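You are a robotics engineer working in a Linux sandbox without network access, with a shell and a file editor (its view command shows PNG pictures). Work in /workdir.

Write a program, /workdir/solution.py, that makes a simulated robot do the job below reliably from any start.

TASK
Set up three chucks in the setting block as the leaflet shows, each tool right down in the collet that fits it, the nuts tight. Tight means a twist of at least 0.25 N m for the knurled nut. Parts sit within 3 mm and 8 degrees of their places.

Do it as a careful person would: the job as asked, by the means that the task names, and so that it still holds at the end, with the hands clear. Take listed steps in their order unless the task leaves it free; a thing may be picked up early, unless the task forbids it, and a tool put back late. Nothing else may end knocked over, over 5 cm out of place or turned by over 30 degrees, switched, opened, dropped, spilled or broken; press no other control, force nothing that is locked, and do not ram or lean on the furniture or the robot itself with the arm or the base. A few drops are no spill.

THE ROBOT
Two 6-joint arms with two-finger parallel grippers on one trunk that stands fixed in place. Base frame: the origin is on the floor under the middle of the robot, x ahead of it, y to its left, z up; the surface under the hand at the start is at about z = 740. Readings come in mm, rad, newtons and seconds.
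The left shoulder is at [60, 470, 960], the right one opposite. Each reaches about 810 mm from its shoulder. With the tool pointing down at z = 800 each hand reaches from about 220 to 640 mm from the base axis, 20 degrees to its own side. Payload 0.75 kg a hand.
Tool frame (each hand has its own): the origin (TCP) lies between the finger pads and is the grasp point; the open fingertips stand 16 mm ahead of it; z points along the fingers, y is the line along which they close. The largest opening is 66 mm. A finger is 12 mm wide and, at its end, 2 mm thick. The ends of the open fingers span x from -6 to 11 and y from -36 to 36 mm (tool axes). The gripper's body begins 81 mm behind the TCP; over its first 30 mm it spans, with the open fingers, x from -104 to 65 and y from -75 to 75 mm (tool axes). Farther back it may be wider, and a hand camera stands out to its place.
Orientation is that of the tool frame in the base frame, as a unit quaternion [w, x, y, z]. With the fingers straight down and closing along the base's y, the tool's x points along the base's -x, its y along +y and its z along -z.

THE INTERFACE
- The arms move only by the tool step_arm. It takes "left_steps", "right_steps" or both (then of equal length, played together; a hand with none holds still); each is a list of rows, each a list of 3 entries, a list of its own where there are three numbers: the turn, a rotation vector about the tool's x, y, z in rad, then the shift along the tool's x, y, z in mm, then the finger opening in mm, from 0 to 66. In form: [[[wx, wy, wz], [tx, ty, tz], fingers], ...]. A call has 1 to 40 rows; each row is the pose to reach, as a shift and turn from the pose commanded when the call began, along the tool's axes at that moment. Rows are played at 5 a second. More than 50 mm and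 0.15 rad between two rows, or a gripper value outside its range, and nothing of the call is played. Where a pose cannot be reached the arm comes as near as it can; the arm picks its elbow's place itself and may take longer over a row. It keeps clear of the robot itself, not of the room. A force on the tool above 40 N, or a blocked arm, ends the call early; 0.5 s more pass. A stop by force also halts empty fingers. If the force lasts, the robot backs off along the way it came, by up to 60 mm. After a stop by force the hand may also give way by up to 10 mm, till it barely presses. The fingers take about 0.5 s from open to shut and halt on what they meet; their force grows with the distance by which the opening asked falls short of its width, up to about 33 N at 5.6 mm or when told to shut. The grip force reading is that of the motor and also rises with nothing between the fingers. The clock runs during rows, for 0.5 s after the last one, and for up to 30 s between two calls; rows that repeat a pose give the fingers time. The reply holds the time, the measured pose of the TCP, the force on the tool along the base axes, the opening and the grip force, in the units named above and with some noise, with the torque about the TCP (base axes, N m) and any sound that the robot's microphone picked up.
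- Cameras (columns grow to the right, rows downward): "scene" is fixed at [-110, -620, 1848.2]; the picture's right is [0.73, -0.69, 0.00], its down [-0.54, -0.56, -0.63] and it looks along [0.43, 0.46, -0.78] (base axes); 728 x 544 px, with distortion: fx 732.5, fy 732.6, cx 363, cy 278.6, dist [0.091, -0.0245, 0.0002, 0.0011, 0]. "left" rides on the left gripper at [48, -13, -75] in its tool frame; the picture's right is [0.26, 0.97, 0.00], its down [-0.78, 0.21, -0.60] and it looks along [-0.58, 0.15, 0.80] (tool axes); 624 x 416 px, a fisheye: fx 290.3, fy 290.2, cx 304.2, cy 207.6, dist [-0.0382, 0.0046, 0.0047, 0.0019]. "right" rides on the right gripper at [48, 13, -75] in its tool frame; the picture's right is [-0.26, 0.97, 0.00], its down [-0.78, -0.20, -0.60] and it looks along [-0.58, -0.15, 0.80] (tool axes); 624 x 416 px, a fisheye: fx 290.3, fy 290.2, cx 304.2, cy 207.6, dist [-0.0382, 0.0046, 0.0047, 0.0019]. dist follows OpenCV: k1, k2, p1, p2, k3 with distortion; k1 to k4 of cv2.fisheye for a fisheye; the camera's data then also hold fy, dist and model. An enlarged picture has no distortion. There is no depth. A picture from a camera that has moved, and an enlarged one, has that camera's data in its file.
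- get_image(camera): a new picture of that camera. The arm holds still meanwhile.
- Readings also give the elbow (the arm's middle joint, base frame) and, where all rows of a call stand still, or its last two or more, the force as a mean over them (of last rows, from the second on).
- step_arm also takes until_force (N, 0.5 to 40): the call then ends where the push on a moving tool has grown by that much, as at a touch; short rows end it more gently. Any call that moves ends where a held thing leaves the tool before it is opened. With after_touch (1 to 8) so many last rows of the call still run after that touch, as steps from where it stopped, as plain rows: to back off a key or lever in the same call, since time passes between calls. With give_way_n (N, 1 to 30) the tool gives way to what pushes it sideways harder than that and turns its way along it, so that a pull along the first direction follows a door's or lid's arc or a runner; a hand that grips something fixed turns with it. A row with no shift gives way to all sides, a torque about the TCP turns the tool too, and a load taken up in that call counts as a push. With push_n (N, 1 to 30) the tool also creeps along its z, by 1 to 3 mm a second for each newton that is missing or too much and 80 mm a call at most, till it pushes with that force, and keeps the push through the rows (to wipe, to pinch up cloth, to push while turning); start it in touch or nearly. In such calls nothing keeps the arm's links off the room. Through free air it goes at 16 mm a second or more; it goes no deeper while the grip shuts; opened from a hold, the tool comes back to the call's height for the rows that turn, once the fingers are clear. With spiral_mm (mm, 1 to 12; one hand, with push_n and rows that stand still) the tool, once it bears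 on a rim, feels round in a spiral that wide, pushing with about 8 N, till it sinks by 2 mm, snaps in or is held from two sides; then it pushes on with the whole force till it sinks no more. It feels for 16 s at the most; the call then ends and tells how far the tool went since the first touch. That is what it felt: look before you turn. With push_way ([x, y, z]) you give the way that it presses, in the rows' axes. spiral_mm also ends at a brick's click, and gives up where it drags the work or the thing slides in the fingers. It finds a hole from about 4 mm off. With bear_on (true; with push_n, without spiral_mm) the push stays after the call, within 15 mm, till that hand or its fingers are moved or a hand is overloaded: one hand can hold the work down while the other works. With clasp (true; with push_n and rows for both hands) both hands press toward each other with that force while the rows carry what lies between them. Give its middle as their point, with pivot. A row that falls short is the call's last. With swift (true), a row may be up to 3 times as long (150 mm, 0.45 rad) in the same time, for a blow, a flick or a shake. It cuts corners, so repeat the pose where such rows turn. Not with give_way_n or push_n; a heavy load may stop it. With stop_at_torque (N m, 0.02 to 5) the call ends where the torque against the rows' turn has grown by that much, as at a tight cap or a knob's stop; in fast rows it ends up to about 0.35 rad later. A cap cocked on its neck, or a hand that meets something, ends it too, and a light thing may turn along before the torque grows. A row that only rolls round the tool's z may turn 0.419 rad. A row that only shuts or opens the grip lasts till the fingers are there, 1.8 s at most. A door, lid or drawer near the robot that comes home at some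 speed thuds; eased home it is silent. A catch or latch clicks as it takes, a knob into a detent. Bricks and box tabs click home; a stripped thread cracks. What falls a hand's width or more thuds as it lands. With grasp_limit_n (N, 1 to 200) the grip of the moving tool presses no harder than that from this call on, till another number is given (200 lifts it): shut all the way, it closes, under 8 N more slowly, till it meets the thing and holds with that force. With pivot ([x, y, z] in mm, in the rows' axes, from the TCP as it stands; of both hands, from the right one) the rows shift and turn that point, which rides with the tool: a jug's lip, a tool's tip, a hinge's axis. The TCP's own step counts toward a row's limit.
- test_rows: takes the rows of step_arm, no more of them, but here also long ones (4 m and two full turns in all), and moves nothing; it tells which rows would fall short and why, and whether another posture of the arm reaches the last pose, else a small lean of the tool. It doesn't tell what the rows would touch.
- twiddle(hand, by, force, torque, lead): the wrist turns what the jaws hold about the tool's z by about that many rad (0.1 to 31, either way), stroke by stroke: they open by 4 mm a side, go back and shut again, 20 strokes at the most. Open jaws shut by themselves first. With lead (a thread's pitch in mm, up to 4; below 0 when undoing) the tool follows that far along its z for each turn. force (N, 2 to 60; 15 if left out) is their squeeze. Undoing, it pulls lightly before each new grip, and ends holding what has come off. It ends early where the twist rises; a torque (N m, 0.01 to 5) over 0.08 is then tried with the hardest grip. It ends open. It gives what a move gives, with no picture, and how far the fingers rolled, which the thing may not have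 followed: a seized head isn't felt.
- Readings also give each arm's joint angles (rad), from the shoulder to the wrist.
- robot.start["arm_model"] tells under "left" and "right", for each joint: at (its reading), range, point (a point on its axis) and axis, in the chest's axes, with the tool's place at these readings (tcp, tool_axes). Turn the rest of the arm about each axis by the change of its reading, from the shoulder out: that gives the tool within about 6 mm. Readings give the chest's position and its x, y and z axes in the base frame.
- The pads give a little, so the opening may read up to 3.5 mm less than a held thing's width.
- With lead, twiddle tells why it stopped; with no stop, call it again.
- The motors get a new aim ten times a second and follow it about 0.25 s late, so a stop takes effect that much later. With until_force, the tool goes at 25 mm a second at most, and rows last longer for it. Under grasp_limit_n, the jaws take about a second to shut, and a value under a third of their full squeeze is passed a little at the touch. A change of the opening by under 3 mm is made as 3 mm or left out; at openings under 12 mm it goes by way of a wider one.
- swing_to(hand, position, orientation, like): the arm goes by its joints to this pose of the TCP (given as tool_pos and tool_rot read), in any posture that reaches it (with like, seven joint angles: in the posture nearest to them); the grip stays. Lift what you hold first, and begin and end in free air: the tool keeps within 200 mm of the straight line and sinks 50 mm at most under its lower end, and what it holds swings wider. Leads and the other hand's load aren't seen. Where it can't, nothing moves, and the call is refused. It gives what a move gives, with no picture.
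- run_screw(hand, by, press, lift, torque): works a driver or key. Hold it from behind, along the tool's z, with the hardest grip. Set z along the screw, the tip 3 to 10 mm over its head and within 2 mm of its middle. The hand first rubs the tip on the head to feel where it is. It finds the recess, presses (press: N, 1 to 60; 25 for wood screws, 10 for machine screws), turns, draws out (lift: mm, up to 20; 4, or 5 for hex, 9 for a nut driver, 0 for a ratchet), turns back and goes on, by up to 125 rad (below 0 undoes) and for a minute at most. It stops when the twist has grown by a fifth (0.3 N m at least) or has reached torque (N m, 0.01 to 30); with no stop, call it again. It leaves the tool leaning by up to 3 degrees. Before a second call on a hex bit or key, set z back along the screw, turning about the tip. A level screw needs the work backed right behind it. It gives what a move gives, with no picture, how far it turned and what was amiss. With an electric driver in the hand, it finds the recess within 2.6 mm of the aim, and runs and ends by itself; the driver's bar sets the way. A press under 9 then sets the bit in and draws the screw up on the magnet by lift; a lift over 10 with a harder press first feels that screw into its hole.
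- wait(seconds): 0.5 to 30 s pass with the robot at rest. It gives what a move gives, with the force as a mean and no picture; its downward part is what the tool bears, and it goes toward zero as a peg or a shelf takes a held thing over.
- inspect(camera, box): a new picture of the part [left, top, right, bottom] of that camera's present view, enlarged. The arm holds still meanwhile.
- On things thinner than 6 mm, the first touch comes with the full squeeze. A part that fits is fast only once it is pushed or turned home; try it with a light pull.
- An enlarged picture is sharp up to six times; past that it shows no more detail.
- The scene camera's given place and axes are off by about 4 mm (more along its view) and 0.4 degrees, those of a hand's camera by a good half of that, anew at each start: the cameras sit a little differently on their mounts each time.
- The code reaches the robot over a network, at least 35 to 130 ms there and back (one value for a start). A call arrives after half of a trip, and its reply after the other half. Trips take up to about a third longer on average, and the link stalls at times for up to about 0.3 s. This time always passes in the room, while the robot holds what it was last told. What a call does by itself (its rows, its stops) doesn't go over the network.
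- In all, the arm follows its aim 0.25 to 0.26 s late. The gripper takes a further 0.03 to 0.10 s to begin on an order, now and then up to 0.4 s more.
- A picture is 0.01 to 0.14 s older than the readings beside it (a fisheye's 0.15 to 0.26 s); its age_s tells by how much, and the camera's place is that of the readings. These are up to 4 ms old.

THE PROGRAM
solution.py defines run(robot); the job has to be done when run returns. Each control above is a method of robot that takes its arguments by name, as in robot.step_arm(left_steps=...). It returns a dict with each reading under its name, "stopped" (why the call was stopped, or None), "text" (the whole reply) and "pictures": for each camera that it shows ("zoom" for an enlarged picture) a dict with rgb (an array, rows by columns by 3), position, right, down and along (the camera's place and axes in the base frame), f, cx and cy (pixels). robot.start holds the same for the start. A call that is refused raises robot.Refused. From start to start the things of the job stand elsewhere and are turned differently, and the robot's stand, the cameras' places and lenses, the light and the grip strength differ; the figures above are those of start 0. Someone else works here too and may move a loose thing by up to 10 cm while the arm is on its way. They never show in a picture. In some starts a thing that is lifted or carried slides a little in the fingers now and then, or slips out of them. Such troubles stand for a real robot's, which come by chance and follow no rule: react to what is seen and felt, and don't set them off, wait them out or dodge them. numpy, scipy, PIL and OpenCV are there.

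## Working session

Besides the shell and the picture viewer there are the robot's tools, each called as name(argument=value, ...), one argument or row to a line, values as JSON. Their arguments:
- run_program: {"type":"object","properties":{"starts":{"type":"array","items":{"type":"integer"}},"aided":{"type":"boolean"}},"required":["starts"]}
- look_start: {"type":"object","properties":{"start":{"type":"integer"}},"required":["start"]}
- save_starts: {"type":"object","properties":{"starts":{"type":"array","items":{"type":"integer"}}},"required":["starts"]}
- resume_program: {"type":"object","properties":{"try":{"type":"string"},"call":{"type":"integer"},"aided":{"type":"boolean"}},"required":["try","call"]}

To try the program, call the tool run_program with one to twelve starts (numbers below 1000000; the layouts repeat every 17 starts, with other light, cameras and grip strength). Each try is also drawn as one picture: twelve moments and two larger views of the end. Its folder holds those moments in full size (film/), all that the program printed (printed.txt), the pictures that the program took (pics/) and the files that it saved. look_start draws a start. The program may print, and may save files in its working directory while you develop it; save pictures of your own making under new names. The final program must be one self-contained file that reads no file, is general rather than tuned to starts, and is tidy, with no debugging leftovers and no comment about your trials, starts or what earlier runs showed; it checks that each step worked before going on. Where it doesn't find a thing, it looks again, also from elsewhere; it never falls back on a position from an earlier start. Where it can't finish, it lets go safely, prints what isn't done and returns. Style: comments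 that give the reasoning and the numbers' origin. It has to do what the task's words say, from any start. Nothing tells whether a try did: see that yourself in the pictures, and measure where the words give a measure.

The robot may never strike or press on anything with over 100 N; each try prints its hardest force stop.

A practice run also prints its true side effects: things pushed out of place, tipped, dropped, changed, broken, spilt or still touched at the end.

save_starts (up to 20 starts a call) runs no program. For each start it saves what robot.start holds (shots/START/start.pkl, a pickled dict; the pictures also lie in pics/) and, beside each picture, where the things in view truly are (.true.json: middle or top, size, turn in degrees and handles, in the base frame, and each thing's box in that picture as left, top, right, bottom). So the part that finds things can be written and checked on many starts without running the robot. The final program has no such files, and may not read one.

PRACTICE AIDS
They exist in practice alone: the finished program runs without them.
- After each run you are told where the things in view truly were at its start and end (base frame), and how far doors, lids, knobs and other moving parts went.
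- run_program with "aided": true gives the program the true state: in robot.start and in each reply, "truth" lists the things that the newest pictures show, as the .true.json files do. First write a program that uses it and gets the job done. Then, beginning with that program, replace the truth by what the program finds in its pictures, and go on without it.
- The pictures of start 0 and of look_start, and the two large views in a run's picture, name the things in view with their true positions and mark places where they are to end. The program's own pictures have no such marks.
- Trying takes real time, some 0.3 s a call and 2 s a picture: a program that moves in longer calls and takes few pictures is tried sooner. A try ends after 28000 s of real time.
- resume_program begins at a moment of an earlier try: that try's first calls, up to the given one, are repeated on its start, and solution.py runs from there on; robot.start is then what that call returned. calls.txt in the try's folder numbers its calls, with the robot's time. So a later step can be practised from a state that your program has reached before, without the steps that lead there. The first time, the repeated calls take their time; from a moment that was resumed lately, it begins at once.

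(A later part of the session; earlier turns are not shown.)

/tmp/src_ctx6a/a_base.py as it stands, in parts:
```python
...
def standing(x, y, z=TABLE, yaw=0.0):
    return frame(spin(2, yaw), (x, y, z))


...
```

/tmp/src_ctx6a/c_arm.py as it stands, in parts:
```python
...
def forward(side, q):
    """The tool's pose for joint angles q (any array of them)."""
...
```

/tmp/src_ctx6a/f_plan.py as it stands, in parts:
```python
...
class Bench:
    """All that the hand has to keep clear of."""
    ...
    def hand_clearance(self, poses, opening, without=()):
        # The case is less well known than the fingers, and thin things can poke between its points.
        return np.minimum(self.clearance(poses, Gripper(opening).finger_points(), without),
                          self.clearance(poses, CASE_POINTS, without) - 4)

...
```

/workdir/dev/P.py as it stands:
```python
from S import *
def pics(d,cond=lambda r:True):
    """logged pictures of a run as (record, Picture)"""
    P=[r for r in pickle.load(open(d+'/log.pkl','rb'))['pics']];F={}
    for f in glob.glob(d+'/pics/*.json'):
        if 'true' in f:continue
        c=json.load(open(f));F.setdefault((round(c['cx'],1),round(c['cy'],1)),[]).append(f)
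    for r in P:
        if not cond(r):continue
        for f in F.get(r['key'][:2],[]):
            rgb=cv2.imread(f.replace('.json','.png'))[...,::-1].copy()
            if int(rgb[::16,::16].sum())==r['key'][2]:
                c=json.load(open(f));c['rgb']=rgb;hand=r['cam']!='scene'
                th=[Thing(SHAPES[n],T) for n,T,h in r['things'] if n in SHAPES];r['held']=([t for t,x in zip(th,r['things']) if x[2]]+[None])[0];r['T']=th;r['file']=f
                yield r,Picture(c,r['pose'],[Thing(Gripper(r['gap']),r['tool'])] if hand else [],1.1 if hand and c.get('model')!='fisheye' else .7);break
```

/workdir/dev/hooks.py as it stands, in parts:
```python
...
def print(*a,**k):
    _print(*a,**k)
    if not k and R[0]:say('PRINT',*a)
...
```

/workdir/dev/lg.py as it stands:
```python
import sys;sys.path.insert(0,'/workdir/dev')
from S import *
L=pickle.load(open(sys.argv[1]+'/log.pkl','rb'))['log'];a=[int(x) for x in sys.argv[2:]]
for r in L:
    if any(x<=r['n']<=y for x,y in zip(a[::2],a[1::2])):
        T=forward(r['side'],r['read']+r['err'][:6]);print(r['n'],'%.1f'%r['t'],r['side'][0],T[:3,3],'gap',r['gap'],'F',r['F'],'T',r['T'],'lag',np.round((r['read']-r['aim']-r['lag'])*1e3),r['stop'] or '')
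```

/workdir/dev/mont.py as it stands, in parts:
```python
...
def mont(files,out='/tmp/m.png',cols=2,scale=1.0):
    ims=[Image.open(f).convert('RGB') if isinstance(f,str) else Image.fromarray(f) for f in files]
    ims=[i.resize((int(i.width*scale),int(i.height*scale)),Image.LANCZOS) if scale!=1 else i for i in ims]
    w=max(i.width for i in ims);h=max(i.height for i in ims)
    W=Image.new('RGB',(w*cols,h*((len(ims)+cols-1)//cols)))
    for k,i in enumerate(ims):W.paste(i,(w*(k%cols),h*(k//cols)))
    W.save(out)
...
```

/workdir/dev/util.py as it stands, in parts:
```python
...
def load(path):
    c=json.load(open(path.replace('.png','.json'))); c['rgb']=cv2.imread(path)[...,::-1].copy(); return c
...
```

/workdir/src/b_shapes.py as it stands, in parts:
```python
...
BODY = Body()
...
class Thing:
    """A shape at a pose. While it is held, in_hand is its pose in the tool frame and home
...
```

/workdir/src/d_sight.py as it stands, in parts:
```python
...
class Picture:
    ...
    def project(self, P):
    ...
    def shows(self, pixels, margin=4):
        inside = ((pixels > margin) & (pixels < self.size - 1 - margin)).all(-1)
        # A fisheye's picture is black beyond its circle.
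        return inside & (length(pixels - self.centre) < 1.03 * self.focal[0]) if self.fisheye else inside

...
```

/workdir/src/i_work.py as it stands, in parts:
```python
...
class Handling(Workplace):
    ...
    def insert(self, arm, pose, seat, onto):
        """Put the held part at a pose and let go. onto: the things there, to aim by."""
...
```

View /tmp/m.png

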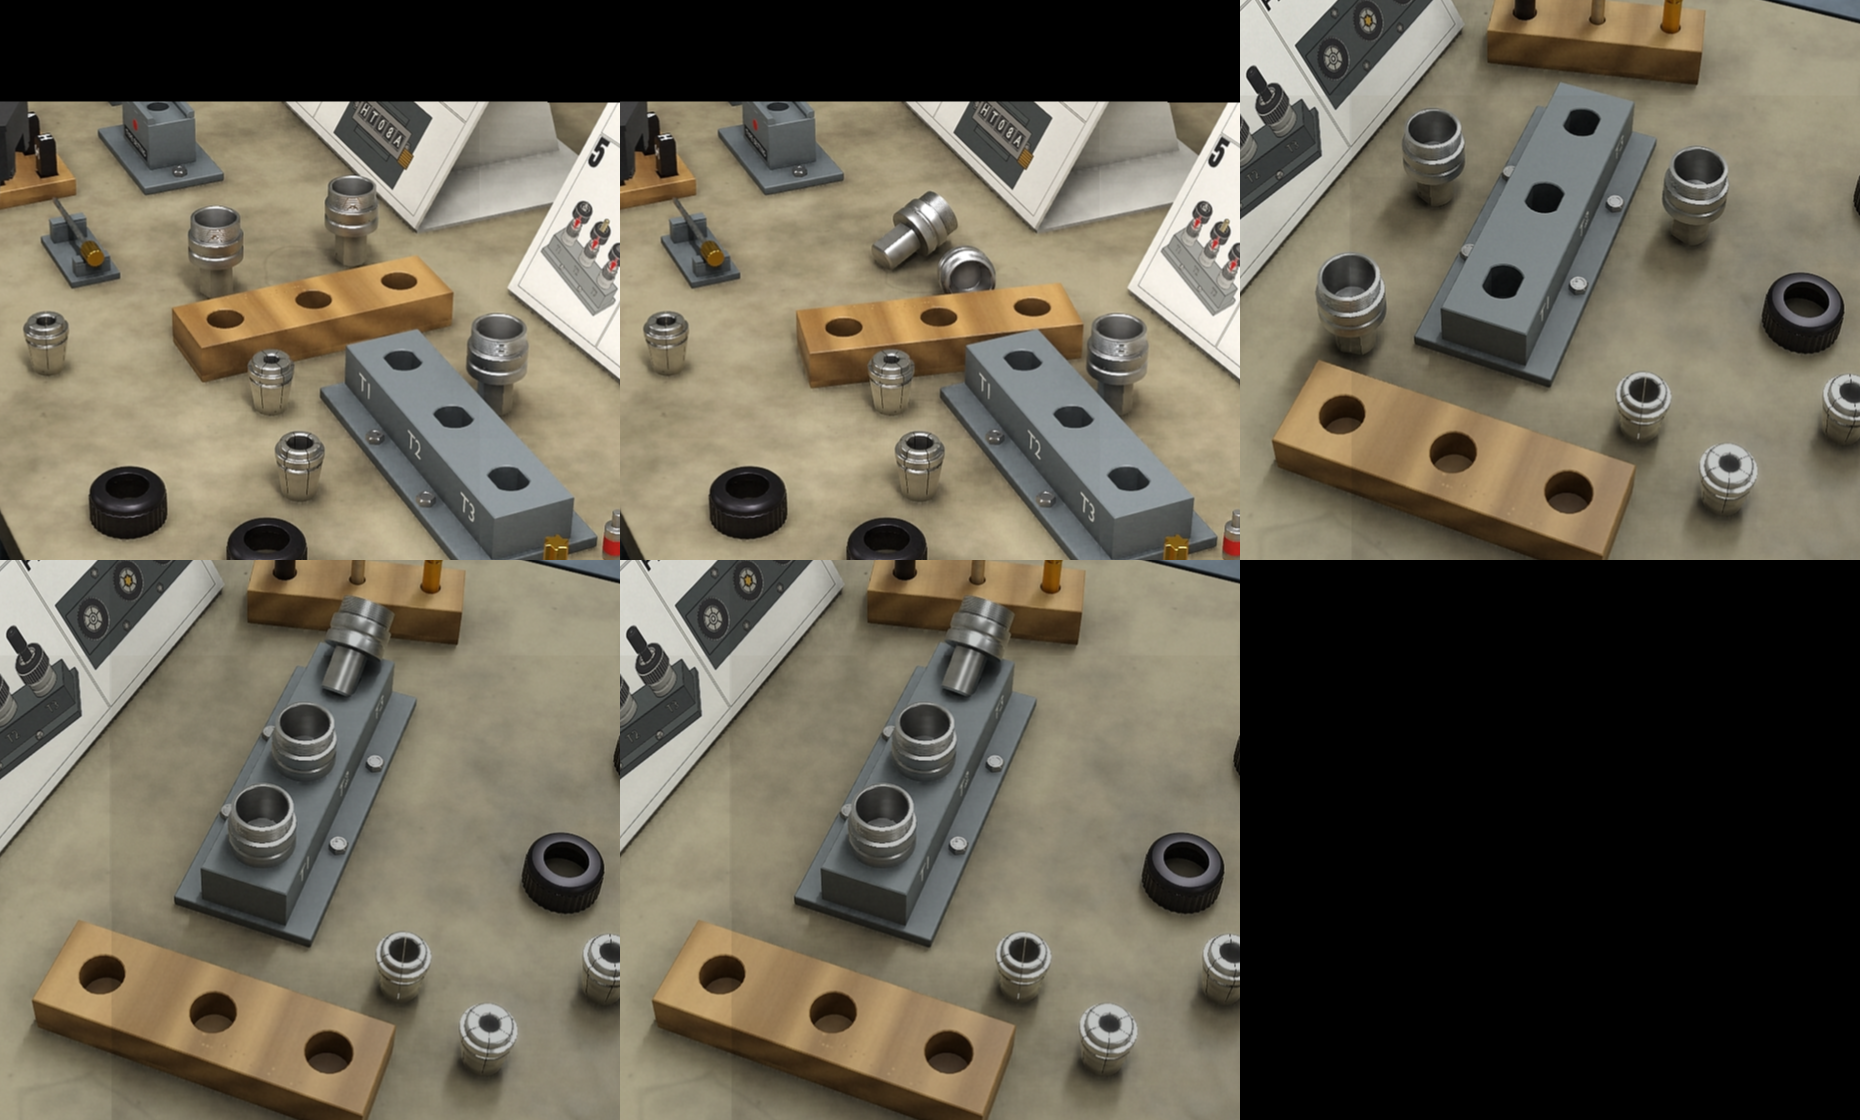

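```bash
cd /workdir; python3 - <<'EOF'
import sys;sys.path.insert(0,'dev')
from tsur import *
ims=[]
for r,p in pics('runs/032_start36',lambda r:64<=r['n']<=83):
    u=p.project([520,250,760])
    print(r['n'],r['cam'],r['file'][-14:],p.focal,u.round(),p.size)
    if p.shows(u,-60):ims.append(cv2.resize(p.rgb,(560,int(560*p.size[1]/p.size[0]))))
mont(ims,cols=4,scale=.8)
EOF
python3 dev/lg.py runs/032_start36 66 80; ls runs/032_start36/film | head -20
```

```text
64 left /080_zoom.json [588. 588.] [-127. -412.] [624 624]
69 scene /086_zoom.json [1973.9 1973.9] [450. 166.] [728 543]
70 scene /087_zoom.json [1975.5 1975.5] [ 450. -170.] [728 543]
71 scene /089_zoom.json [1976.3 1976.3] [-208.  166.] [728 543]
72 scene /090_zoom.json [1988.4 1988.4] [-211. -171.] [728 543]
73 scene /091_zoom.json [3292. 3292.] [363.  80.] [728 543]
74 scene /093_zoom.json [3298.8 3298.8] [316. -59.] [728 543]
75 scene /094_zoom.json [3263.5 3263.5] [732. 146.] [728 543]
77 left /096_zoom.json [626.1 626.1] [117. 293.] [624 624]
80 scene /100_zoom.json [1973.9 1973.9] [450. 166.] [728 543]
81 scene /101_zoom.json [1975.5 1975.5] [ 450. -170.] [728 543]
82 scene /102_zoom.json [1976.3 1976.3] [-208.  166.] [728 543]
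83 scene /103_zoom.json [1988.4 1988.4] [-211. -171.] [728 543]
66 167.4 l [610.71 271.05 916.78] gap 0.0 F [ 0.2  0.1 -2.3] T [ 0.   -0.04  0.01] lag [ 0.  5. -1.  7.  5. -2.] 
68 174.0 l [ 130.4   230.36 1083.74] gap 0.0 F [ 0.6 -2.9  1.4] T [-0.04  0.03 -0.03] lag [-0. -7. -7.  2.  3.  9.] 
76 211.2 l [481.16 262.45 832.93] gap 57.8 F [-1.2  2.2  1.3] T [-0.01  0.02  0.  ] lag [ 3.  2. -1. -4. -3.  9.] 
78 213.9 l [481.24 262.53 918.34] gap 57.8 F [ 0.3  0.2 -1.7] T [-0.08 -0.06  0.04] lag [-0.  4. -1. -1. -2. -4.] 
79 218.8 l [ 129.33  230.24 1081.96] gap 57.8 F [ 1.2 -1.8  1.6] T [-0.03 -0.06  0.06] lag [-4. -7. -0.  2. -2. -5.] 
00_0s.png
01_63s.png
02_166s.png
03_311s.png
04_468s.png
05_636s.png
06_818s.png
07_1016s.png
08_1231s.png
09_1516s.png
10_1961s.png
11_2235s.png
```

View /tmp/m.png

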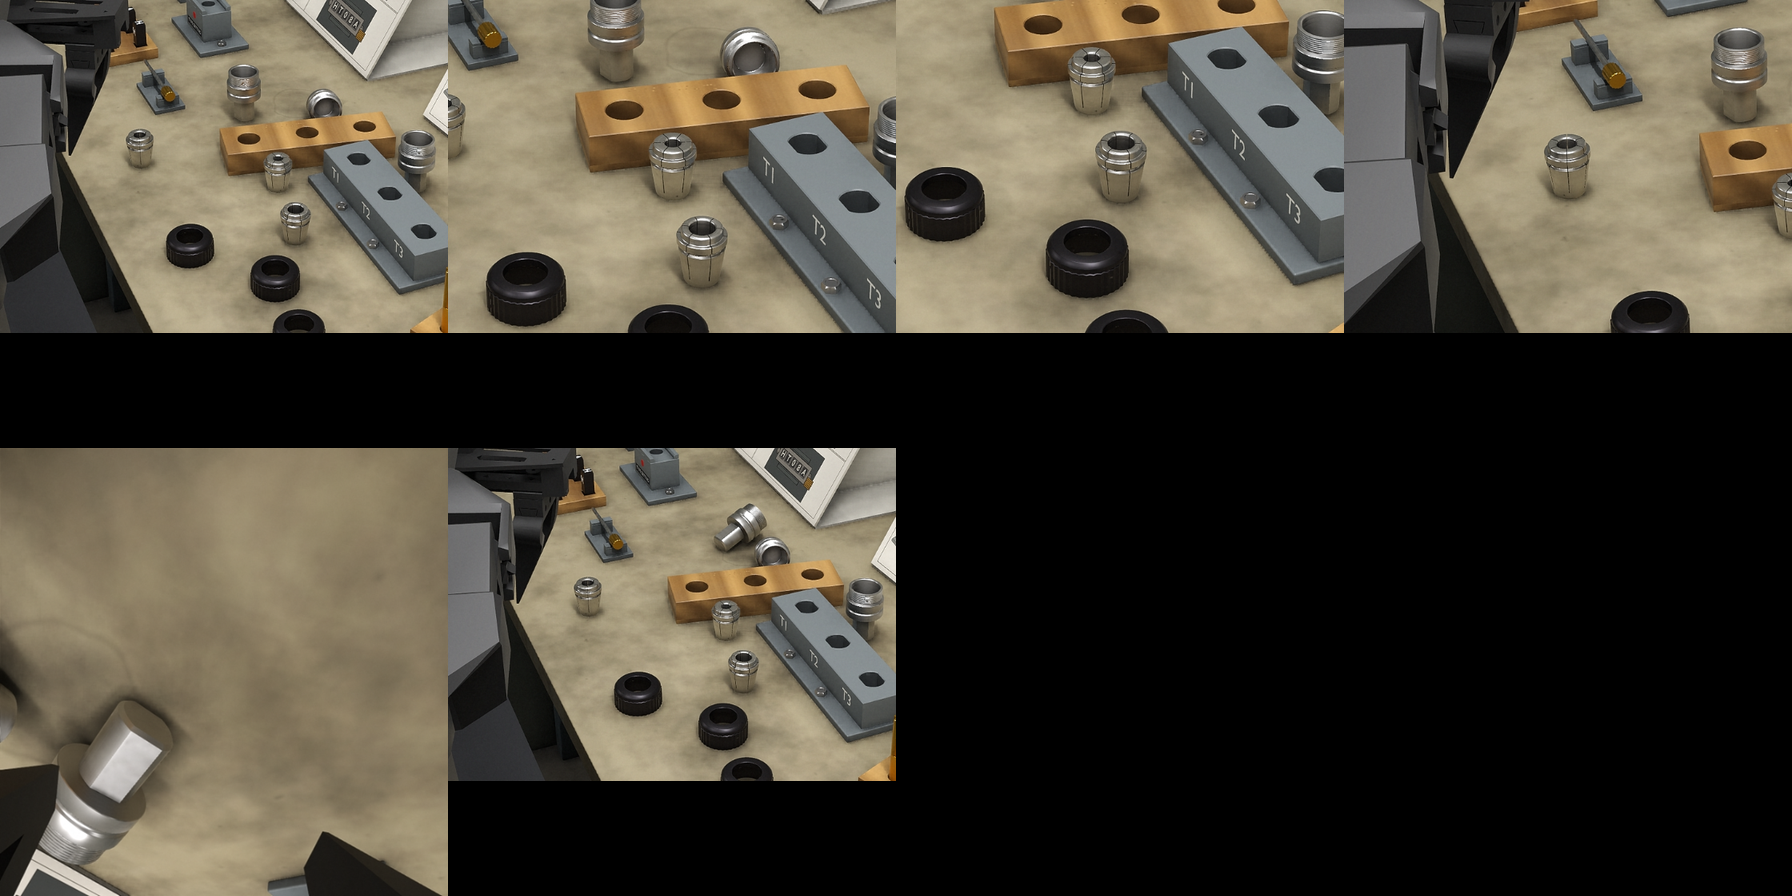

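```bash
cd /workdir; python3 - <<'EOF'
import sys;sys.path.insert(0,'dev')
from tsur import *
D=pickle.load(open('runs/032_start36/log.pkl','rb'));L={r['n']:r for r in D['log']}
r=L[76];q=np.linspace(r['r0'],r['read'],40)+r['err'][:6];T=forward('left',q)
b=Bench([Thing(BODY,standing(481,265))])
print(r['rows'],np.c_[T[:,:3,3],b.hand_clearance(T,0),b.hand_clearance(T,58)][-12:])
EOF
grep -h "not where" runs/03*/out.txt | head; python3 - <<'EOF'
import re,glob
for f in sorted(glob.glob('/workdir/runs/03[12]*/out.txt')):
    S=[l for l in open(f) if '] survey' in l];prev=None
    for l in S:
        c=set(re.findall(r"\('[^)]*\)",l))
        if prev:
            g=lambda A,B:[a for a in A if not any(eval(a)[0][-4:]==eval(b)[0][-4:] or 1 and 0 for b in B if abs(eval(a)[1]-eval(b)[1])+abs(eval(a)[2]-eval(b)[2])<8)]
            print(f[14:25],l[:10],'new',g(c,prev))
        prev=c
EOF
```

```text
13 [[399.49 213.52 919.91  24.    24.  ]
 [407.99 216.94 912.55  24.    24.  ]
 [416.3  220.58 905.09  24.    24.  ]
 [424.42 224.44 897.52  24.    24.  ]
 [432.33 228.52 889.84  24.    24.  ]
 [440.03 232.81 882.04  24.    24.  ]
 [447.5  237.29 874.13  24.    24.  ]
 [454.73 241.97 866.11  24.    24.  ]
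 [461.73 246.83 857.98  24.    24.  ]
 [468.47 251.87 849.74  24.    24.  ]
 [474.95 257.08 841.39  19.49  21.28]
 [481.16 262.45 832.93  16.5   12.41]]
[221 361] PRINT T3: the large collet is not where it was
[199 388] PRINT T3: the chuck body is not where it was
[216 452] PRINT T3: the chuck body is not where it was
[229 502] PRINT T3: the chuck body is not where it was
[242 555] PRINT T3: the chuck body is not where it was
[255 606] PRINT T3: the chuck body is not where it was
[269 662] PRINT T3: the chuck body is not where it was
[376 537] PRINT T3: the test bar is not where it was
[386 573] PRINT T3: the test bar is not where it was
[97 201] PRINT T2: the chuck body is not where it was
031_start21 [227 368]  new ["('chuck bo', 493.0, -79.0)", "('large co', 343.0, 51.0)", "('chuck bo', 493.0, -4.0)", "('chuck bo', 492.0, 71.0)", "('medium c', 493.0, -4.0)", "('small co', 492.0, 71.0)"]
031_start31 [188 326]  new ["('large co', 396.0, 12.0)", "('chuck bo', 502.0, -34.0)", "('chuck bo', 502.0, -109.0)"]
031_start31 [193 361]  new ["('medium c', 282.0, -30.0)", "('small co', 336.0, 41.0)"]
031_start31 [195 372]  new []
031_start31 [197 380]  new ["('chuck bo', 319.0, -113.0)"]
031_start31 [205 394]  new ["('medium c', 337.0, 41.0)", "('small co', 396.0, 12.0)", "('large co', 282.0, -30.0)"]
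031_start31 [210 429]  new ["('medium c', 282.0, -30.0)", "('large co', 396.0, 11.0)", "('small co', 336.0, 41.0)"]
031_start31 [212 439]  new []
031_start31 [214 446]  new ["('chuck bo', 319.0, -113.0)"]
031_start31 [222 458]  new ["('medium c', 337.0, 41.0)", "('medium c', 396.0, 12.0)", "('large co', 282.0, -30.0)"]
031_start31 [227 488]  new ["('chuck bo', 334.0, -120.0, 'lying')", "('medium c', 282.0, -30.0)", "('large co', 396.0, 11.0)", "('small co', 336.0, 41.0)"]
031_start31 [235 510]  new ["('medium c', 337.0, 41.0)", "('medium c', 396.0, 12.0)", "('large co', 282.0, -30.0)"]
031_start31 [240 539]  new ["('chuck bo', 588.0, -161.0, 'lying')", "('medium c', 282.0, -30.0)", "('large co', 396.0, 11.0)", "('small co', 336.0, 41.0)"]
031_start31 [248 566]  new ["('medium c', 337.0, 41.0)", "('medium c', 396.0, 12.0)", "('edge fin', 528.0, -306.0)", "('tool blo', 528.0, -305.0)", "('test bar', 583.0, -297.0)", "('large co', 282.0, -30.0)"]
031_start31 [253 592]  new ["('medium c', 282.0, -30.0)", "('large co', 396.0, 11.0)", "('chuck bo', 585.0, -163.0, 'lying')", "('small co', 336.0, 41.0)"]
031_start31 [261 617]  new ["('reamer', 476.0, -319.0)", "('medium c', 337.0, 41.0)", "('tool blo', 531.0, -320.0)", "('medium c', 396.0, 12.0)", "('edge fin', 531.0, -321.0)", "('test bar', 587.0, -321.0)", "('large co', 282.0, -30.0)"]
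031_start31 [266 645]  new ["('medium c', 282.0, -30.0)", "('chuck bo', 586.0, -161.0, 'lying')", "('large co', 396.0, 11.0)", "('small co', 336.0, 41.0)"]
031_start32 [374 504]  new ["('reamer', 541.0, -159.0)", "('chuck bo', 541.0, -159.0)", "('edge fin', 541.0, -84.0)", "('chuck bo', 541.0, -234.0)", "('medium c', 541.0, -159.0)", "('small co', 541.0, -84.0)", "('test bar', 249.0, 311.0, 'lying')", "('chuck bo', 541.0, -84.0)", "('large co', 541.0, -234.0)"]
031_start32 [384 543]  new []
031_start32 [394 579]  new ["('test bar', 654.0, -369.0, 'lying')"]
031_start33 [103 209]  new ["('chuck bo', 586.0, -34.0)", "('chuck bo', 383.0, 179.0)"]
032_start36 [72 174] s new ["('chuck bo', 570.0, 221.0, 'lying')", "('large co', 437.0, 3.0)", "('chuck bl', 517.0, 154.0)"]
032_start36 [83 219] s new ["('chuck bo', 555.0, 291.0, 'lying')"]
```

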